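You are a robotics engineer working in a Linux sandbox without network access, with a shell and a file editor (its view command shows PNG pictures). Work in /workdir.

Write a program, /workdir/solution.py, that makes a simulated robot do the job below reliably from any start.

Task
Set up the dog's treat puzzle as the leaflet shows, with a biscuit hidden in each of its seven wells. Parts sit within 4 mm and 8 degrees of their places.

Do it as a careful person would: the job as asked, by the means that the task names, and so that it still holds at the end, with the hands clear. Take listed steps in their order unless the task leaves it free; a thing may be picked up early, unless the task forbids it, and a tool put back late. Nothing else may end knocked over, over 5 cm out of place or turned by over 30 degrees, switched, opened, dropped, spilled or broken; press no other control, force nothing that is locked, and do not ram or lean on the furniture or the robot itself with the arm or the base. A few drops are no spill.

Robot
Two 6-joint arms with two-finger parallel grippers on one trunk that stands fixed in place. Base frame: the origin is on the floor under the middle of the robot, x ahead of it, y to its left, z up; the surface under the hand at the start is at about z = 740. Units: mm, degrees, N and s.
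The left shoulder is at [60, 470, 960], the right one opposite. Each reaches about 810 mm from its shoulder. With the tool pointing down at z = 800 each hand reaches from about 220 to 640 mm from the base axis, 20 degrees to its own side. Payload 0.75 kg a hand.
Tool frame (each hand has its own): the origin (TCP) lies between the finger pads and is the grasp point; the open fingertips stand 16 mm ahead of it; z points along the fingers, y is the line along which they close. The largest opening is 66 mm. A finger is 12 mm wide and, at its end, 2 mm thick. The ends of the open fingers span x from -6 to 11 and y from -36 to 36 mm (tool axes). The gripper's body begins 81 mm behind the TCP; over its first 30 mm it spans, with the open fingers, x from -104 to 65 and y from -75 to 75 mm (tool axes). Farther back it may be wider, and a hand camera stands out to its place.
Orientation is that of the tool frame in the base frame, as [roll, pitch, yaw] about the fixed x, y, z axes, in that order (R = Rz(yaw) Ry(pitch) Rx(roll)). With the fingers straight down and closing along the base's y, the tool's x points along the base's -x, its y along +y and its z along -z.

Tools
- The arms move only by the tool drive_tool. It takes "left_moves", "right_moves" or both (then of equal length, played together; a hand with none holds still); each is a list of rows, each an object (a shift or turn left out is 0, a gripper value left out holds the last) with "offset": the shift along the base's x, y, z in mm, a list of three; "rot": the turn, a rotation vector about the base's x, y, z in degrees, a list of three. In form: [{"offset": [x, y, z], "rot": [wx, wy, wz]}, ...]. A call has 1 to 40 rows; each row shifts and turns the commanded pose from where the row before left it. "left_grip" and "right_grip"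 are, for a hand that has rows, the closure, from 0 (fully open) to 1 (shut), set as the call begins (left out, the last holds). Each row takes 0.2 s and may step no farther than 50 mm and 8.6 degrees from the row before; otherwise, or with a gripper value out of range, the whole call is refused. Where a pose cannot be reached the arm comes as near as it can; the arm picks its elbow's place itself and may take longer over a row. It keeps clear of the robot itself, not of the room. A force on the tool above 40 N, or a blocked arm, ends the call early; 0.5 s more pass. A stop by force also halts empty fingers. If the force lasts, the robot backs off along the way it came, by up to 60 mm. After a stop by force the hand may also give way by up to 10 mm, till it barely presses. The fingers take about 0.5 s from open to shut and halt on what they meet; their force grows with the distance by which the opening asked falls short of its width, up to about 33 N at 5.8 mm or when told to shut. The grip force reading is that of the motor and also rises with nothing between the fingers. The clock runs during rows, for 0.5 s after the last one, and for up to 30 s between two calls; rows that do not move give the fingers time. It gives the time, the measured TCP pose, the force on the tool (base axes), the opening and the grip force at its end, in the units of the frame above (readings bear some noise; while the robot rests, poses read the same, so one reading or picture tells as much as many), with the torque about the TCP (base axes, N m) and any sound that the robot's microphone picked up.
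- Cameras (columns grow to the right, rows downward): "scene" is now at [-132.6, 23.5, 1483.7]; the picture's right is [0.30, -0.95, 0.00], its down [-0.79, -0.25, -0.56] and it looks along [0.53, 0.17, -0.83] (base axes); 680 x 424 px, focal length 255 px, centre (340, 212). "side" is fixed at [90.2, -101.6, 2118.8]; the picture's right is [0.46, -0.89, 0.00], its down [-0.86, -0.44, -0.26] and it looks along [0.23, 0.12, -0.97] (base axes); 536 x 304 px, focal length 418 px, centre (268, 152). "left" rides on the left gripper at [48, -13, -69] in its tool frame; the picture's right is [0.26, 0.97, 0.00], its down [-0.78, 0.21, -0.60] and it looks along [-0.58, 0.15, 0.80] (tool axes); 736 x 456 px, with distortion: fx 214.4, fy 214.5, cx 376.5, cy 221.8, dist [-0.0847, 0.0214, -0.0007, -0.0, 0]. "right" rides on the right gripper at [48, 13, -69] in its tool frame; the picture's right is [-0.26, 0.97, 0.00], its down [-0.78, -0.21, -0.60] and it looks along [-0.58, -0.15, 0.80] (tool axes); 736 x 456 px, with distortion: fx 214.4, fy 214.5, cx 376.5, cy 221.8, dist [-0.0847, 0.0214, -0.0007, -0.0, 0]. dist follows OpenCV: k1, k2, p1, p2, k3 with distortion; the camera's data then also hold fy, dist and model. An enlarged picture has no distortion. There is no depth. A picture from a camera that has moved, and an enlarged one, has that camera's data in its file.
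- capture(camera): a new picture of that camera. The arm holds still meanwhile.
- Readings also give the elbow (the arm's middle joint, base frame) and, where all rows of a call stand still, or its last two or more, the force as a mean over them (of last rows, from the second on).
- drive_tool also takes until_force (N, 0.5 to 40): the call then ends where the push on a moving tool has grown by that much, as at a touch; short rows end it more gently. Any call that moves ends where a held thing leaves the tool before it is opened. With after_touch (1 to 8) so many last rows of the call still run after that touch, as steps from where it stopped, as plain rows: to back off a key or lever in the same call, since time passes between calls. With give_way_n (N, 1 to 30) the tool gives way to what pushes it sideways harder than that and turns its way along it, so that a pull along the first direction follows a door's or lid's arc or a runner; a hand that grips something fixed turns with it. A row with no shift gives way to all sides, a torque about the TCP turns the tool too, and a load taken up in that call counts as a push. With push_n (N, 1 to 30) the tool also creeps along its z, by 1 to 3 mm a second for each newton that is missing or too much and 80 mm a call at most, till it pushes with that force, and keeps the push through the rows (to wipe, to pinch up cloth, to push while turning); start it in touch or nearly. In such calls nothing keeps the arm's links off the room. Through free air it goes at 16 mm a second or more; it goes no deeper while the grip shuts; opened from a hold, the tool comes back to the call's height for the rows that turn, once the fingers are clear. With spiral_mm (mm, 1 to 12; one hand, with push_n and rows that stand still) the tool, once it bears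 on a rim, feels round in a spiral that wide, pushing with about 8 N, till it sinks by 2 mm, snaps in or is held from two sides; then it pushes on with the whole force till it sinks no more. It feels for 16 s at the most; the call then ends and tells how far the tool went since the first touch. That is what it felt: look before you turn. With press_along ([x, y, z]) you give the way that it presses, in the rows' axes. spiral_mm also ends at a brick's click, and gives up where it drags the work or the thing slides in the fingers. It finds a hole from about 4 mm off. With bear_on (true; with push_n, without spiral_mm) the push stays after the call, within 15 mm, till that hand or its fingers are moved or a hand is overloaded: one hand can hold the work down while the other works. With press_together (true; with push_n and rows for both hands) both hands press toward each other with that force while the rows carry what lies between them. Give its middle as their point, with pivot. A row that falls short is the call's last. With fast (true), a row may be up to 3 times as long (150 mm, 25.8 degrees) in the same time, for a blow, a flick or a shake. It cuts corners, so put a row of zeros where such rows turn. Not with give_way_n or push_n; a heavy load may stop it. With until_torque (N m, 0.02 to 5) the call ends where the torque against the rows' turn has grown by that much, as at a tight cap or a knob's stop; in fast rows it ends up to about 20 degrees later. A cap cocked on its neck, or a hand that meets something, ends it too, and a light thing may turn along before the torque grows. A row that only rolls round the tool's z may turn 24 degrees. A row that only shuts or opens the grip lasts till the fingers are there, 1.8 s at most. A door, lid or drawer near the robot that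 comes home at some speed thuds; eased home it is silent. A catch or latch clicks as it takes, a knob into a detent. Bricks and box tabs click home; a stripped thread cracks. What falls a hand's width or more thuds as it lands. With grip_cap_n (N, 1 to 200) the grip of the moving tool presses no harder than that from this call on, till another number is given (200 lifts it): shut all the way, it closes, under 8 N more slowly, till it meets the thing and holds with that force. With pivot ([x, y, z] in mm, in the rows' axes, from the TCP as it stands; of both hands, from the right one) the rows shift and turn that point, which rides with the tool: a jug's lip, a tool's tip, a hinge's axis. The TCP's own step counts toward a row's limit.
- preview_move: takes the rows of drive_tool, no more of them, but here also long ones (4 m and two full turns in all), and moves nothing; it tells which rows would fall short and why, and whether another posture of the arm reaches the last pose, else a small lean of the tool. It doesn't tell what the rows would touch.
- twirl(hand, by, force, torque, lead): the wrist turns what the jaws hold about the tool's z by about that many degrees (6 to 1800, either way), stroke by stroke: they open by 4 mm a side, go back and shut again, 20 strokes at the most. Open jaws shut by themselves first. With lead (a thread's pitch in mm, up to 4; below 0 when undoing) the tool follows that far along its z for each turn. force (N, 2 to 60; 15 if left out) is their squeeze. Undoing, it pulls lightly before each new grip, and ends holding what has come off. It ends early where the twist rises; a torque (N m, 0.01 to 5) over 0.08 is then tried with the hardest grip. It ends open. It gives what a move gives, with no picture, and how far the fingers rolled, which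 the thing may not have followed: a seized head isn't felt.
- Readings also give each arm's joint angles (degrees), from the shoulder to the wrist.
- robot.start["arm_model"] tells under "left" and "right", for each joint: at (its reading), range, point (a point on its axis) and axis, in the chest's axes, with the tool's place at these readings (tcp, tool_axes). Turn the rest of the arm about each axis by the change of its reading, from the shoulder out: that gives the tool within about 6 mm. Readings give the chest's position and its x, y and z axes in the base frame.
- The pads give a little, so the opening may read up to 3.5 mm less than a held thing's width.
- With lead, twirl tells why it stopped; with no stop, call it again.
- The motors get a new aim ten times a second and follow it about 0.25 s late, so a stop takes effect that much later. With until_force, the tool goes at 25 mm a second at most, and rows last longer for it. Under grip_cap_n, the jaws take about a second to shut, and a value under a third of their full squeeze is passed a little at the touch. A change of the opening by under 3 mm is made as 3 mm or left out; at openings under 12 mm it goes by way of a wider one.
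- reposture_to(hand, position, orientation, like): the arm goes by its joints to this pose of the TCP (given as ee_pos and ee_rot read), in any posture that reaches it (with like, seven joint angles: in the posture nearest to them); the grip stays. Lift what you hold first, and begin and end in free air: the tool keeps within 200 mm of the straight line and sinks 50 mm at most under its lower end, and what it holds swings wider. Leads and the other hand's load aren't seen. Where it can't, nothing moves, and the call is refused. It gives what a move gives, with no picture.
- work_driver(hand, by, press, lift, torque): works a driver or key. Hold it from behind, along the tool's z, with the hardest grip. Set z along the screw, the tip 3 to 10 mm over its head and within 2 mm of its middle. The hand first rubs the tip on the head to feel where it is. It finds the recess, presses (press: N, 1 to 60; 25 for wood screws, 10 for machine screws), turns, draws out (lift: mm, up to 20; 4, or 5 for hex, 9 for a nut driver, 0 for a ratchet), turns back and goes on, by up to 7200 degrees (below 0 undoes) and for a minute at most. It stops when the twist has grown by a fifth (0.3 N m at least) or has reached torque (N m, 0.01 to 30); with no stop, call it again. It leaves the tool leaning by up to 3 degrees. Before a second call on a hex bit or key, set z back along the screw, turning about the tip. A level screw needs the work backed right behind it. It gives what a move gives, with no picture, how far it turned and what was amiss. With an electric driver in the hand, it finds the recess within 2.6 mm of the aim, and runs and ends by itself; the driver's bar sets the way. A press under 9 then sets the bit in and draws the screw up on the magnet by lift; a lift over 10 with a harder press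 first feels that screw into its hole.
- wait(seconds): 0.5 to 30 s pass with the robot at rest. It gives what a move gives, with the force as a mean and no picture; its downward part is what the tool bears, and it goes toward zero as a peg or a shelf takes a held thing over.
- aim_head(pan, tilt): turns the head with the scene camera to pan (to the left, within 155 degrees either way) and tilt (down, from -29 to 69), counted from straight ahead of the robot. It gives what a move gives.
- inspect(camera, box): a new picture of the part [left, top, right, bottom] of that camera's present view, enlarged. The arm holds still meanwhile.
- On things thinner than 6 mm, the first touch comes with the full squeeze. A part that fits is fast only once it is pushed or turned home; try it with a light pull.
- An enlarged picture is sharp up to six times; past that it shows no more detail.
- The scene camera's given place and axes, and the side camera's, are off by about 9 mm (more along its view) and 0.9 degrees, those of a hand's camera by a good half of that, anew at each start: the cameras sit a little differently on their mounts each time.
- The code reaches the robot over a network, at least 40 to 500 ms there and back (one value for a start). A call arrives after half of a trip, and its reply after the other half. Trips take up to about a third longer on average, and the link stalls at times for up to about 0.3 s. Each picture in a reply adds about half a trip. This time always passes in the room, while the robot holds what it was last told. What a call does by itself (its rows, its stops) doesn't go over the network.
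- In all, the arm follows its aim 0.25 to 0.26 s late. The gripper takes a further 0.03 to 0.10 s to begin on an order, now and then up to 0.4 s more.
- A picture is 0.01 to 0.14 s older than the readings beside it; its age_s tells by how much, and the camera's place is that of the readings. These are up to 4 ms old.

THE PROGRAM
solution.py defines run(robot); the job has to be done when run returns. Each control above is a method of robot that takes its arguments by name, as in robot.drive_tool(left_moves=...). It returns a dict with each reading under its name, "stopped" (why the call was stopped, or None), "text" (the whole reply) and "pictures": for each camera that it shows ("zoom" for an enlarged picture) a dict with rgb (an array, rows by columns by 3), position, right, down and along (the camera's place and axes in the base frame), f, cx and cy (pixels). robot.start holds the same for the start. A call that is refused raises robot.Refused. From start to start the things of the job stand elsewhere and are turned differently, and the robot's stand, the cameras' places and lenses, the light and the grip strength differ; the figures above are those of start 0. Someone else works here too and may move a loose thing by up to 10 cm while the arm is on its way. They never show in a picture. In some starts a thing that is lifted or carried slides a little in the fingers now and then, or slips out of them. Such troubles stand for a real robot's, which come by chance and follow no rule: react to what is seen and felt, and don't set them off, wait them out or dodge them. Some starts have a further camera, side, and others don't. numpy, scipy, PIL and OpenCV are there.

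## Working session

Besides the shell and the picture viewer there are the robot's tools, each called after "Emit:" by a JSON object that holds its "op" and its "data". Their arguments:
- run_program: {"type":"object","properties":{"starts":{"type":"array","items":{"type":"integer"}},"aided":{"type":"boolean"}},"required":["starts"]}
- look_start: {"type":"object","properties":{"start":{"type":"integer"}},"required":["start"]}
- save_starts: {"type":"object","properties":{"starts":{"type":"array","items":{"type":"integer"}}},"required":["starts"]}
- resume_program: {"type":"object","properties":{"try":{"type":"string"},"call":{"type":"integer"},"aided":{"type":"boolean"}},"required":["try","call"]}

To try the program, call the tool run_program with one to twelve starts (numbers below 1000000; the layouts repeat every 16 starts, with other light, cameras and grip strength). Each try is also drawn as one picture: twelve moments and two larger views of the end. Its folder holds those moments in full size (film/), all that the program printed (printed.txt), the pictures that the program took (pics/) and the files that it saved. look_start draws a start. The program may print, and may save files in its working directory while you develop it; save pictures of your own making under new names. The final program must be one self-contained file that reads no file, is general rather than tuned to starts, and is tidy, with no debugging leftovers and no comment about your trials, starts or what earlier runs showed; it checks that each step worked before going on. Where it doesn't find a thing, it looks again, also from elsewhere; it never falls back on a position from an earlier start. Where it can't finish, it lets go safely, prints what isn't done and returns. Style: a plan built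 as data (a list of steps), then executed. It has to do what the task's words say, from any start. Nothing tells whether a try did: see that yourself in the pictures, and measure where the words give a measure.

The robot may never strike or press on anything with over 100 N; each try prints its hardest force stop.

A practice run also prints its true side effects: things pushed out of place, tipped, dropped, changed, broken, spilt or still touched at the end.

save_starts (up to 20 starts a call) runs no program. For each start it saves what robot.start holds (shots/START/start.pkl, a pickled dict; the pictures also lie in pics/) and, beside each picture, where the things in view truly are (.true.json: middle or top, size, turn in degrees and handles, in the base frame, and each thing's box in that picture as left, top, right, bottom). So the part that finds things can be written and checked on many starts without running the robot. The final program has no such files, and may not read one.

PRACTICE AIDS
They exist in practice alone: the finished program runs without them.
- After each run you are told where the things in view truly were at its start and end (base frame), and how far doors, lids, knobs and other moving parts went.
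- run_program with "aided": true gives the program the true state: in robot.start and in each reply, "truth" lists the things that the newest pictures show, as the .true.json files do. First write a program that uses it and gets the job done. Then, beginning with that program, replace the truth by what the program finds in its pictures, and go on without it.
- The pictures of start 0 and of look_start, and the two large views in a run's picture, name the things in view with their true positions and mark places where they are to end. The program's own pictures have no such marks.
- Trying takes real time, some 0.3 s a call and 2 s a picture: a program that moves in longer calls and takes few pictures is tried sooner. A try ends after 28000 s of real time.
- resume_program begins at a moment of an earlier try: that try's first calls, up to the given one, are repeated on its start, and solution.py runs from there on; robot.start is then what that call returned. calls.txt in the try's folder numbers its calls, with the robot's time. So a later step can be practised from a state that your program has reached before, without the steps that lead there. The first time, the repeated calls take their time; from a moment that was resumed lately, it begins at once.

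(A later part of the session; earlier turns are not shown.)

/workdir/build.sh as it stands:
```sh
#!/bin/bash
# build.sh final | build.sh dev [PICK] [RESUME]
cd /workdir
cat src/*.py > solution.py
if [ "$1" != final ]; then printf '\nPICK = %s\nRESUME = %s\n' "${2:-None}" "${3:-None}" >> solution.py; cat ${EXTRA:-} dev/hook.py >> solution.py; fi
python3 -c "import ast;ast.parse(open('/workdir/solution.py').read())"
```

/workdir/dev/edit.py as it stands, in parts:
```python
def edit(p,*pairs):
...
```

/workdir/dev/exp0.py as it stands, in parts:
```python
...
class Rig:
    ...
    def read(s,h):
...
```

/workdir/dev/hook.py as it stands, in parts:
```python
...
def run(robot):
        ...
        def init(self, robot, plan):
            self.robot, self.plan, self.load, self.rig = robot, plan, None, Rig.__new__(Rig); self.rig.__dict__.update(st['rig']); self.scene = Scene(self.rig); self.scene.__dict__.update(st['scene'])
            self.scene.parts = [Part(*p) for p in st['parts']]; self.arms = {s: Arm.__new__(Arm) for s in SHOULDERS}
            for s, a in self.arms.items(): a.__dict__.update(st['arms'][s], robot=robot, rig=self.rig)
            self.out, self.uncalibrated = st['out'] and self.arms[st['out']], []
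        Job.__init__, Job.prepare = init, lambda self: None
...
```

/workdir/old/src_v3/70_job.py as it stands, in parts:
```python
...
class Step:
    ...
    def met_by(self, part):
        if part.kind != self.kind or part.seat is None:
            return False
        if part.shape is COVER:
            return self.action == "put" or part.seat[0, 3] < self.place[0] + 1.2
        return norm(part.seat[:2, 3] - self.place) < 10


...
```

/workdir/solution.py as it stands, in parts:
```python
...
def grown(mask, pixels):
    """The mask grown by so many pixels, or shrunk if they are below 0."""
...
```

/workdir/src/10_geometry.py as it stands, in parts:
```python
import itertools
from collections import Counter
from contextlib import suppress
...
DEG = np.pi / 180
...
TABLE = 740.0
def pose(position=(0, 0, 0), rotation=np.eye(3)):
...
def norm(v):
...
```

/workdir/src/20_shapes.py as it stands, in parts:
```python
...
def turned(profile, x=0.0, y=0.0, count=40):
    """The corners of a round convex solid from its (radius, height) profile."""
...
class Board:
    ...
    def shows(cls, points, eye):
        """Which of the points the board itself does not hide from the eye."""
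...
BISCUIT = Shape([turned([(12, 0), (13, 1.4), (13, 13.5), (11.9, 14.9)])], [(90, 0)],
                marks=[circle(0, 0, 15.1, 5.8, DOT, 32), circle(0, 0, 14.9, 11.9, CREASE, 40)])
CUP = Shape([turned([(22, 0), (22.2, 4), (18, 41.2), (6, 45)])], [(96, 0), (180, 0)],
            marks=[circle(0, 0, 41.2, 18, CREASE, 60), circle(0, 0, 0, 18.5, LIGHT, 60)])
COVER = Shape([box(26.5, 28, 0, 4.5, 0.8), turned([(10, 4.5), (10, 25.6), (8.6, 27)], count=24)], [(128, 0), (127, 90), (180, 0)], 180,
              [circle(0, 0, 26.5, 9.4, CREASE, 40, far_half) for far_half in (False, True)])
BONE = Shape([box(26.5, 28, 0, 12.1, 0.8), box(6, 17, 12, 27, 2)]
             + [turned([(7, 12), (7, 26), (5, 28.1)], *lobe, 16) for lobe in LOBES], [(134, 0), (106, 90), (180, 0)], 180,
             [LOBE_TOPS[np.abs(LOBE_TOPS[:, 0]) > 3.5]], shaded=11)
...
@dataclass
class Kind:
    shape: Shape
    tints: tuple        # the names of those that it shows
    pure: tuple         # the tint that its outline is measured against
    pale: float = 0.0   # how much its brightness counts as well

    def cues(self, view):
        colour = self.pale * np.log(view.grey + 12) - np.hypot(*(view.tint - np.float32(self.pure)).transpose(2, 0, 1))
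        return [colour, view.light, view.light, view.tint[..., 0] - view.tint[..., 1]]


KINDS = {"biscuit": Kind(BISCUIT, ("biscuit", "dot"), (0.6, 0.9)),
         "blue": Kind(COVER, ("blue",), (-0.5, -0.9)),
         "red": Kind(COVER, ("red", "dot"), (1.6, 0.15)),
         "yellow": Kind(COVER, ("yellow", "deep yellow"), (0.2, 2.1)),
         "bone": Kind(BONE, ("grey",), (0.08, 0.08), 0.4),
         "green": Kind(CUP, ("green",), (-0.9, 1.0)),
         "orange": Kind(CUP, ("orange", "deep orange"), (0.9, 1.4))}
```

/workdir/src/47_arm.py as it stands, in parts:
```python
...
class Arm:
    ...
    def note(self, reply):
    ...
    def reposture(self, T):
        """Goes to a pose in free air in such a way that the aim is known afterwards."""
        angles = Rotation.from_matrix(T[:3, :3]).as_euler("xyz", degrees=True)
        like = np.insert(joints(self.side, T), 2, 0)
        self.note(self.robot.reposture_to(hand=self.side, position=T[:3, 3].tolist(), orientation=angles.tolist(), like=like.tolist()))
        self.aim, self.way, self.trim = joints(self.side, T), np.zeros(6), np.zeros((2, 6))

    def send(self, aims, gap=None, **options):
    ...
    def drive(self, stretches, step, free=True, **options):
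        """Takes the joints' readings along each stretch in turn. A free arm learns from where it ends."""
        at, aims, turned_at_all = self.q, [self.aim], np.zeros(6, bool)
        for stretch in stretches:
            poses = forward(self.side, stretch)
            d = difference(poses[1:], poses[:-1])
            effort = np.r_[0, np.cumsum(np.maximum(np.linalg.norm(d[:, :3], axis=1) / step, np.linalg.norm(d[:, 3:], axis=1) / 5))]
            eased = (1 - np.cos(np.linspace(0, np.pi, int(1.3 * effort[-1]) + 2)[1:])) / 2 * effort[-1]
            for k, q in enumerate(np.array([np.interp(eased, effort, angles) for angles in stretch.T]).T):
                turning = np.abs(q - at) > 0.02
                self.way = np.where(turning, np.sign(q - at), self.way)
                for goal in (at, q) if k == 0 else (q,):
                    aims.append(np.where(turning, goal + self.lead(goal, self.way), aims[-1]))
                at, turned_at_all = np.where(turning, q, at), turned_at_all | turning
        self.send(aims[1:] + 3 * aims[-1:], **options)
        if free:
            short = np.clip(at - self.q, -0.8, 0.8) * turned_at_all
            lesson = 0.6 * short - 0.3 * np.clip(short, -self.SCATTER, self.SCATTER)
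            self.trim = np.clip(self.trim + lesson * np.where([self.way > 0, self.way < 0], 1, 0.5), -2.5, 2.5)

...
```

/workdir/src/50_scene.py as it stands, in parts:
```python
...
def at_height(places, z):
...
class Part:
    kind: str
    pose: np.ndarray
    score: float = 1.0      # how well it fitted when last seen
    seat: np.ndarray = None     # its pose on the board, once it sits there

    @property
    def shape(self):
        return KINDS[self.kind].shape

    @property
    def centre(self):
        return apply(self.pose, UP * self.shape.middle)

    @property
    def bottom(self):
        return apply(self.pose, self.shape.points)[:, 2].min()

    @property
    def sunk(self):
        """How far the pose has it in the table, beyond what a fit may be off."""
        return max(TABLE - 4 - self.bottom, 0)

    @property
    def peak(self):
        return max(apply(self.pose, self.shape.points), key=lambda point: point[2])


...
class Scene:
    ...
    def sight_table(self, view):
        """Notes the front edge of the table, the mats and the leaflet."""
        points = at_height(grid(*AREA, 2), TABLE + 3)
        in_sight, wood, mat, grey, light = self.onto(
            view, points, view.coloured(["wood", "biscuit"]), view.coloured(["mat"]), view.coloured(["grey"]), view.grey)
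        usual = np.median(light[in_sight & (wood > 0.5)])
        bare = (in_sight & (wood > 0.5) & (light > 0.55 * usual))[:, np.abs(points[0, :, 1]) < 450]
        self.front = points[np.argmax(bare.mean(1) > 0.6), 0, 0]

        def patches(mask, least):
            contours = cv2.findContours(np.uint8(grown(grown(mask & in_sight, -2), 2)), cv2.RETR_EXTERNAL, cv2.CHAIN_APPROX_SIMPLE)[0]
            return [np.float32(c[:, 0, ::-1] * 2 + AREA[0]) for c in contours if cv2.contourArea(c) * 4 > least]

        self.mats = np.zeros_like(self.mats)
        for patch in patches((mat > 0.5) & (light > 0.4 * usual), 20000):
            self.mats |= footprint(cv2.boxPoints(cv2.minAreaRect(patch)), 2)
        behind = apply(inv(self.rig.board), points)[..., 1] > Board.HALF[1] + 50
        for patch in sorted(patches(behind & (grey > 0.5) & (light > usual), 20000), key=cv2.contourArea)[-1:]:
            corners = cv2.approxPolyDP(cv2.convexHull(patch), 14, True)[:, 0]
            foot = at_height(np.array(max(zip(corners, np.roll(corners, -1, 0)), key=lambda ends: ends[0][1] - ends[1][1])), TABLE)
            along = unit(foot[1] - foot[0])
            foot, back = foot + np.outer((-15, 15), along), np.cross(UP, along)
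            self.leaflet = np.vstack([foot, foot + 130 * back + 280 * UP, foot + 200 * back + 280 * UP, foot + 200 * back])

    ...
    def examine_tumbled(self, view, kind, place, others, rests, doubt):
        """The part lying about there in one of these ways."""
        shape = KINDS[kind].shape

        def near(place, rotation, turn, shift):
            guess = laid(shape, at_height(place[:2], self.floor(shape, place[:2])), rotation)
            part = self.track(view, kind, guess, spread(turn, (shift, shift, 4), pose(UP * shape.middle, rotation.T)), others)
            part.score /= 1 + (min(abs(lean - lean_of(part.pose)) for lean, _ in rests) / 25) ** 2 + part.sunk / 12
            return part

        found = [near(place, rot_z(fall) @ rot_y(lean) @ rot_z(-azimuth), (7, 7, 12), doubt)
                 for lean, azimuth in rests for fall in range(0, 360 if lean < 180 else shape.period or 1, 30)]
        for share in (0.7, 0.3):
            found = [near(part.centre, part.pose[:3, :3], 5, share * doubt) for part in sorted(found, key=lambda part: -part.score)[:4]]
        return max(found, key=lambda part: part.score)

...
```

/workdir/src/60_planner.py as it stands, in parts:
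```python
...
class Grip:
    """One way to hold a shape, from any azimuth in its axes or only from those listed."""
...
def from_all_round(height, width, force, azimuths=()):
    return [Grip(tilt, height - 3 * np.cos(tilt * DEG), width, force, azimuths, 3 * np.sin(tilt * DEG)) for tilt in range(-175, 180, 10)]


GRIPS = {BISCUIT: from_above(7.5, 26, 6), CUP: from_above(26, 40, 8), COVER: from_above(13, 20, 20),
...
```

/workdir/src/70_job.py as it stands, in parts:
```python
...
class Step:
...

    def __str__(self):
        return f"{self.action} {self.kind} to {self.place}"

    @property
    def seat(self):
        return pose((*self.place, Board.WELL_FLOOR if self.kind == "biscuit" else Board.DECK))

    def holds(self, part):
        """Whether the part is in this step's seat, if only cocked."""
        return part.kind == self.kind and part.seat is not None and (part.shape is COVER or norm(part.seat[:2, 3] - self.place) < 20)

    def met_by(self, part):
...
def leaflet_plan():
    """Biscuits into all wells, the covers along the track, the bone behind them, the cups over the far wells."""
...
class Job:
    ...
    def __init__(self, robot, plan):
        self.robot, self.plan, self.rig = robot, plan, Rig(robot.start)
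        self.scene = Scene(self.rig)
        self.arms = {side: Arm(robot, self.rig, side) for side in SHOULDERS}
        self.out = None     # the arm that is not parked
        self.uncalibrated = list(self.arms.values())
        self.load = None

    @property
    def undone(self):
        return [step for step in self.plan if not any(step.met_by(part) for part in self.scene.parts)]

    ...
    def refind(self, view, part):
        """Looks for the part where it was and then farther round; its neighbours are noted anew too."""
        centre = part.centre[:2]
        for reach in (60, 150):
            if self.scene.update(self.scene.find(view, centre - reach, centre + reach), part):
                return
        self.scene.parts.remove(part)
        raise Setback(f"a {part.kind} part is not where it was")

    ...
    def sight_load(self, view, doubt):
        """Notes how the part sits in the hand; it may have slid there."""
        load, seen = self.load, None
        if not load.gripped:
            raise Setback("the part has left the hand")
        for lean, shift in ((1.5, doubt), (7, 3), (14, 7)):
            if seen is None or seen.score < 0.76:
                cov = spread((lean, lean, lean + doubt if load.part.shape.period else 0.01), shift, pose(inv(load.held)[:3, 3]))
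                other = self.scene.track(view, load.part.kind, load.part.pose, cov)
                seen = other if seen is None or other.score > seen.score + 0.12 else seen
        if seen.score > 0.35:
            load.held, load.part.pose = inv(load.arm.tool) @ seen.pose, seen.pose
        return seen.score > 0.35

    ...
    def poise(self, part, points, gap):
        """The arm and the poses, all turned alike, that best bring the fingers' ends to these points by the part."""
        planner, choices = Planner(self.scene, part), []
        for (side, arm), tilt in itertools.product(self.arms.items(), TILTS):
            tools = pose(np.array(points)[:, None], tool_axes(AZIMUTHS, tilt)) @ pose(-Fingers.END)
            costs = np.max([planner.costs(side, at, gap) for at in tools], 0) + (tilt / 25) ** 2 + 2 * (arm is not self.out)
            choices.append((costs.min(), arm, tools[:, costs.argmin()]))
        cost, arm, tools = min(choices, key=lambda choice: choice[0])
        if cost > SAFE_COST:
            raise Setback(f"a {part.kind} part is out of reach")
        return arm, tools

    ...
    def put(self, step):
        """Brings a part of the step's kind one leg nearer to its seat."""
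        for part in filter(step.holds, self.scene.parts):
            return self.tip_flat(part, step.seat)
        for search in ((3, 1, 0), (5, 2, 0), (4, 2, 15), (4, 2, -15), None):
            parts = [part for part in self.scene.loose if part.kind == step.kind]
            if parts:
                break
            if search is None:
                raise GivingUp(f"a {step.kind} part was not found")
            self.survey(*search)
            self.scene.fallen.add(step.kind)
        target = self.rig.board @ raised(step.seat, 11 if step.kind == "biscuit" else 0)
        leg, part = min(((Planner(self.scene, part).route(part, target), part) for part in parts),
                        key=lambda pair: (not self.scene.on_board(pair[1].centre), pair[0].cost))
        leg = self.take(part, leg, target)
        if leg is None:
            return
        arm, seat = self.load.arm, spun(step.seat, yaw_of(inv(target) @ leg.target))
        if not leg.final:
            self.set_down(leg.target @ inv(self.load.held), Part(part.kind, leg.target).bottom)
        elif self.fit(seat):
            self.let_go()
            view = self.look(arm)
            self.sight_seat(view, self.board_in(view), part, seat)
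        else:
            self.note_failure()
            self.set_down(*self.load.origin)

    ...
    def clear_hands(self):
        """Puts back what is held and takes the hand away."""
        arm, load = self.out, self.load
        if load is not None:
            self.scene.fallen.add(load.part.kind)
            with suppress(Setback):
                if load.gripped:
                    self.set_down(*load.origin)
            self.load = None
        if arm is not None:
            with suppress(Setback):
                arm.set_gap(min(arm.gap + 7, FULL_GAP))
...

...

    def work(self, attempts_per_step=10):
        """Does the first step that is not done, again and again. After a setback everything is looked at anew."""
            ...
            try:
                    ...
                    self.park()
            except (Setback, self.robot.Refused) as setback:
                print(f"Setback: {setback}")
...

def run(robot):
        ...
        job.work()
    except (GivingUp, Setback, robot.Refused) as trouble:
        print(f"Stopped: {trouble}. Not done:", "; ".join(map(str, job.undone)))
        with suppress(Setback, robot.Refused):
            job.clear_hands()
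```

```bash
cd /workdir && python3 - <<'EOF'
import sys; sys.path.insert(0,'dev')
from edit import edit
edit('src/10_geometry.py',
("import itertools\n",'''"""Sets up the dog's treat puzzle as its leaflet shows.

The plan is a list of steps (leaflet_plan), which a Job carries out. The head's camera finds the board and the parts,
and the hands' cameras guide each grip and each placing by fitting the things' shapes to their pictures. A step counts
as done only when a picture shows its part in place; after a setback everything is looked at anew.
"""

import itertools
'''))
edit('src/20_shapes.py',
('''turned([(10, 4.5), (10, 25.6), (8.6, 27)], count=24)], [(128, 0), (127, 90), (180, 0)], 180,
''','''turned([(10, 4.5), (10, 25.6), (8.6, 27)], count=24)],
              [(128, 0), (127, 90), (180, 0)], 180,
'''),
('''class Kind:
    shape: Shape
''','''class Kind:
    title: str
    shape: Shape
'''),
('Kind(BISCUIT,','Kind("biscuit", BISCUIT,'),('Kind(COVER, ("blue",)','Kind("blue cover", COVER, ("blue",)'),
('Kind(COVER, ("red",','Kind("red cover", COVER, ("red",'),('Kind(COVER, ("yellow",','Kind("yellow cover", COVER, ("yellow",'),
('Kind(BONE,','Kind("bone block", BONE,'),('Kind(CUP, ("green",)','Kind("green cup", CUP, ("green",)'),('Kind(CUP, ("orange",','Kind("orange cup", CUP, ("orange",'))
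edit('src/47_arm.py',
('''        self.note(self.robot.reposture_to(hand=self.side, position=T[:3, 3].tolist(), orientation=angles.tolist(), like=like.tolist()))
''','''        self.note(self.robot.reposture_to(hand=self.side, position=T[:3, 3].tolist(), orientation=angles.tolist(),
                                          like=like.tolist()))
'''),
('''            effort = np.r_[0, np.cumsum(np.maximum(np.linalg.norm(d[:, :3], axis=1) / step, np.linalg.norm(d[:, 3:], axis=1) / 5))]
''','''            shifts, turns = np.linalg.norm(d[:, :3], axis=1), np.linalg.norm(d[:, 3:], axis=1)
            effort = np.r_[0, np.cumsum(np.maximum(shifts / step, turns / 5))]
'''))
edit('src/50_scene.py',
('''            contours = cv2.findContours(np.uint8(grown(grown(mask & in_sight, -2), 2)), cv2.RETR_EXTERNAL, cv2.CHAIN_APPROX_SIMPLE)[0]
''','''            solid = np.uint8(grown(grown(mask & in_sight, -2), 2))
            contours = cv2.findContours(solid, cv2.RETR_EXTERNAL, cv2.CHAIN_APPROX_SIMPLE)[0]
'''),
('''            foot = at_height(np.array(max(zip(corners, np.roll(corners, -1, 0)), key=lambda ends: ends[0][1] - ends[1][1])), TABLE)
''','''            sides = np.stack([corners, np.roll(corners, -1, 0)], 1)
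            foot = at_height(max(sides, key=lambda ends: ends[0, 1] - ends[1, 1]), TABLE)
'''),
('''            found = [near(part.centre, part.pose[:3, :3], 5, share * doubt) for part in sorted(found, key=lambda part: -part.score)[:4]]
''','''            best = sorted(found, key=lambda part: -part.score)[:4]
            found = [near(part.centre, part.pose[:3, :3], 5, share * doubt) for part in best]
'''),
('''    @property
    def shape(self):
        return KINDS[self.kind].shape
''','''    def __str__(self):
        return KINDS[self.kind].title

    @property
    def shape(self):
        return KINDS[self.kind].shape
'''))
edit('src/60_planner.py',
('''    return [Grip(tilt, height - 3 * np.cos(tilt * DEG), width, force, azimuths, 3 * np.sin(tilt * DEG)) for tilt in range(-175, 180, 10)]
''','''    return [Grip(tilt, height - 3 * np.cos(tilt * DEG), width, force, azimuths, 3 * np.sin(tilt * DEG))
            for tilt in range(-175, 180, 10)]
'''))
s=open('src/70_job.py').read()
s=s.replace('f"a {part.kind} part is out of reach"','f"the {part} is out of reach"'); open('src/70_job.py','w').write(s)
edit('src/70_job.py',
('''        return f"{self.action} {self.kind} to {self.place}"
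''','''        return f"{self.action} the {KINDS[self.kind].title} to {self.place} on the board"
'''),
('''        return part.kind == self.kind and part.seat is not None and (part.shape is COVER or norm(part.seat[:2, 3] - self.place) < 20)
''','''        if part.kind != self.kind or part.seat is None:
            return False
        return part.shape is COVER or norm(part.seat[:2, 3] - self.place) < 20
'''),
('f"a {part.kind} part is not where it was"','f"the {part} is not where it was"'),
('"the part has left the hand"','f"the {load.part} has left the hand"'),
('f"a {step.kind} part was not found"','f"no loose {KINDS[step.kind].title} was found"'),
('''        self.load = None

    @property
    def undone(self):''','''        self.load = None
        self.setbacks = (Setback, robot.Refused, ValueError, cv2.error)     # the last two: a picture that nothing fits

    @property
    def undone(self):'''),
("attempts_per_step=10","attempts_per_step=14"),
("            except (Setback, self.robot.Refused) as setback:","            except self.setbacks as setback:"),
('''            with suppress(Setback):
                if load.gripped:''','''            with suppress(*self.setbacks):
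                if load.gripped:'''),
('''    except (GivingUp, Setback, robot.Refused) as trouble:
        print(f"Stopped: {trouble}. Not done:", "; ".join(map(str, job.undone)))
        with suppress(Setback, robot.Refused):
''','''    except (GivingUp, *job.setbacks) as trouble:
        print(f"Stopped: {trouble}. Not done:", "; ".join(map(str, job.undone)) or "the last check")
        with suppress(*job.setbacks):
'''))
edit('dev/hook.py',("            self.out, self.uncalibrated = st['out']","            self.setbacks = (Setback, robot.Refused)\n            self.out, self.uncalibrated = st['out']"))
EOF
./build.sh final && python3 - <<'EOF'
import importlib.util,sys
sp=importlib.util.spec_from_file_location('solution','/workdir/solution.py'); m=importlib.util.module_from_spec(sp); sys.modules['solution']=m; sp.loader.exec_module(m)
for s in m.leaflet_plan()[5:15]: print(s)
print(max(map(len,open('/workdir/solution.py'))))
EOF
grep -n -B3 '^# -----' solution.py | grep -v '^--' | cut -c1-90 | head -50; sed -n '/^class Rig/,+1p' solution.py; grep -n -B3 '^class Rig\|^class Setback' solution.py | cut -c1-80
```

```text
put the biscuit to (32.0, 46.0) on the board
put the biscuit to (96.0, 46.0) on the board
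put the blue cover to (80.3, -43.0) on the board
slide the blue cover to (-81.0, -43.0) on the board
put the red cover to (80.3, -43.0) on the board
slide the red cover to (-27.8, -43.0) on the board
put the yellow cover to (80.3, -43.0) on the board
slide the yellow cover to (25.2, -43.0) on the board
put the bone block to (80.3, -43.0) on the board
put the green cup to (-96.0, 46.0) on the board
131
15-import numpy as np
16-from scipy.spatial.transform import Rotation
17-
18:# ---------------------------------------------------------------- rigid motions
104-    return np.block([[R, np.zeros((3, 3))], [np.cross(T[:3, 3], R.T).T, R]])
105-
106-
107:# ---------------------------------------------------------------- the things' shapes
316-         "orange": Kind("orange cup", CUP, ("orange", "deep orange"), (0.9, 1.4))}
317-
318-
319:# ---------------------------------------------------------------- fitting shapes to p
521-    return np.array(kept)
522-
523-
524:# ---------------------------------------------------------------- the arms
765-    def set_gap(self, gap, **options):
766-        self.send([self.aim] * 3, gap, **options)
767-
768:# ---------------------------------------------------------------- what lies where
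1100-        self.add([part for part in found if part.score > 0.6])
1101-        return wanted not in stale
1102-
1103:# ---------------------------------------------------------------- choosing grips and
1317-        return line(start, across[0]), across, line(across[-1], goal)
1318-
1319-
1320:# ---------------------------------------------------------------- the job
class Rig:
    """A Kalman filter for the board's place and the errors of the joints' readings and the cameras' mounts."""
576-    return pose(reply[side + "_ee_pos"], Rotation.from_euler("xyz", reply[si
577-
578-
579:class Rig:
--
640-
641-
642-
643:class Setback(Exception):
```

```bash
cd /workdir && python3 - <<'EOF'
import glob
fs=sorted(glob.glob('src/*.py'))
for f in fs:
    s=open(f).read().strip('\n')+'\n'
    open(f,'w').write(s+('\n\n' if f!=fs[-1] else ''))
EOF
./build.sh final && rm -rf old/src_v5 && cp -r src old/src_v5 && cp solution.py old/solution_v5.py; python3 -c "
import re;s=open('/workdir/solution.py').read();print(len(re.findall(r'\n{4,}',s)),s.count('\n'))"
```

```text
0 1833
```

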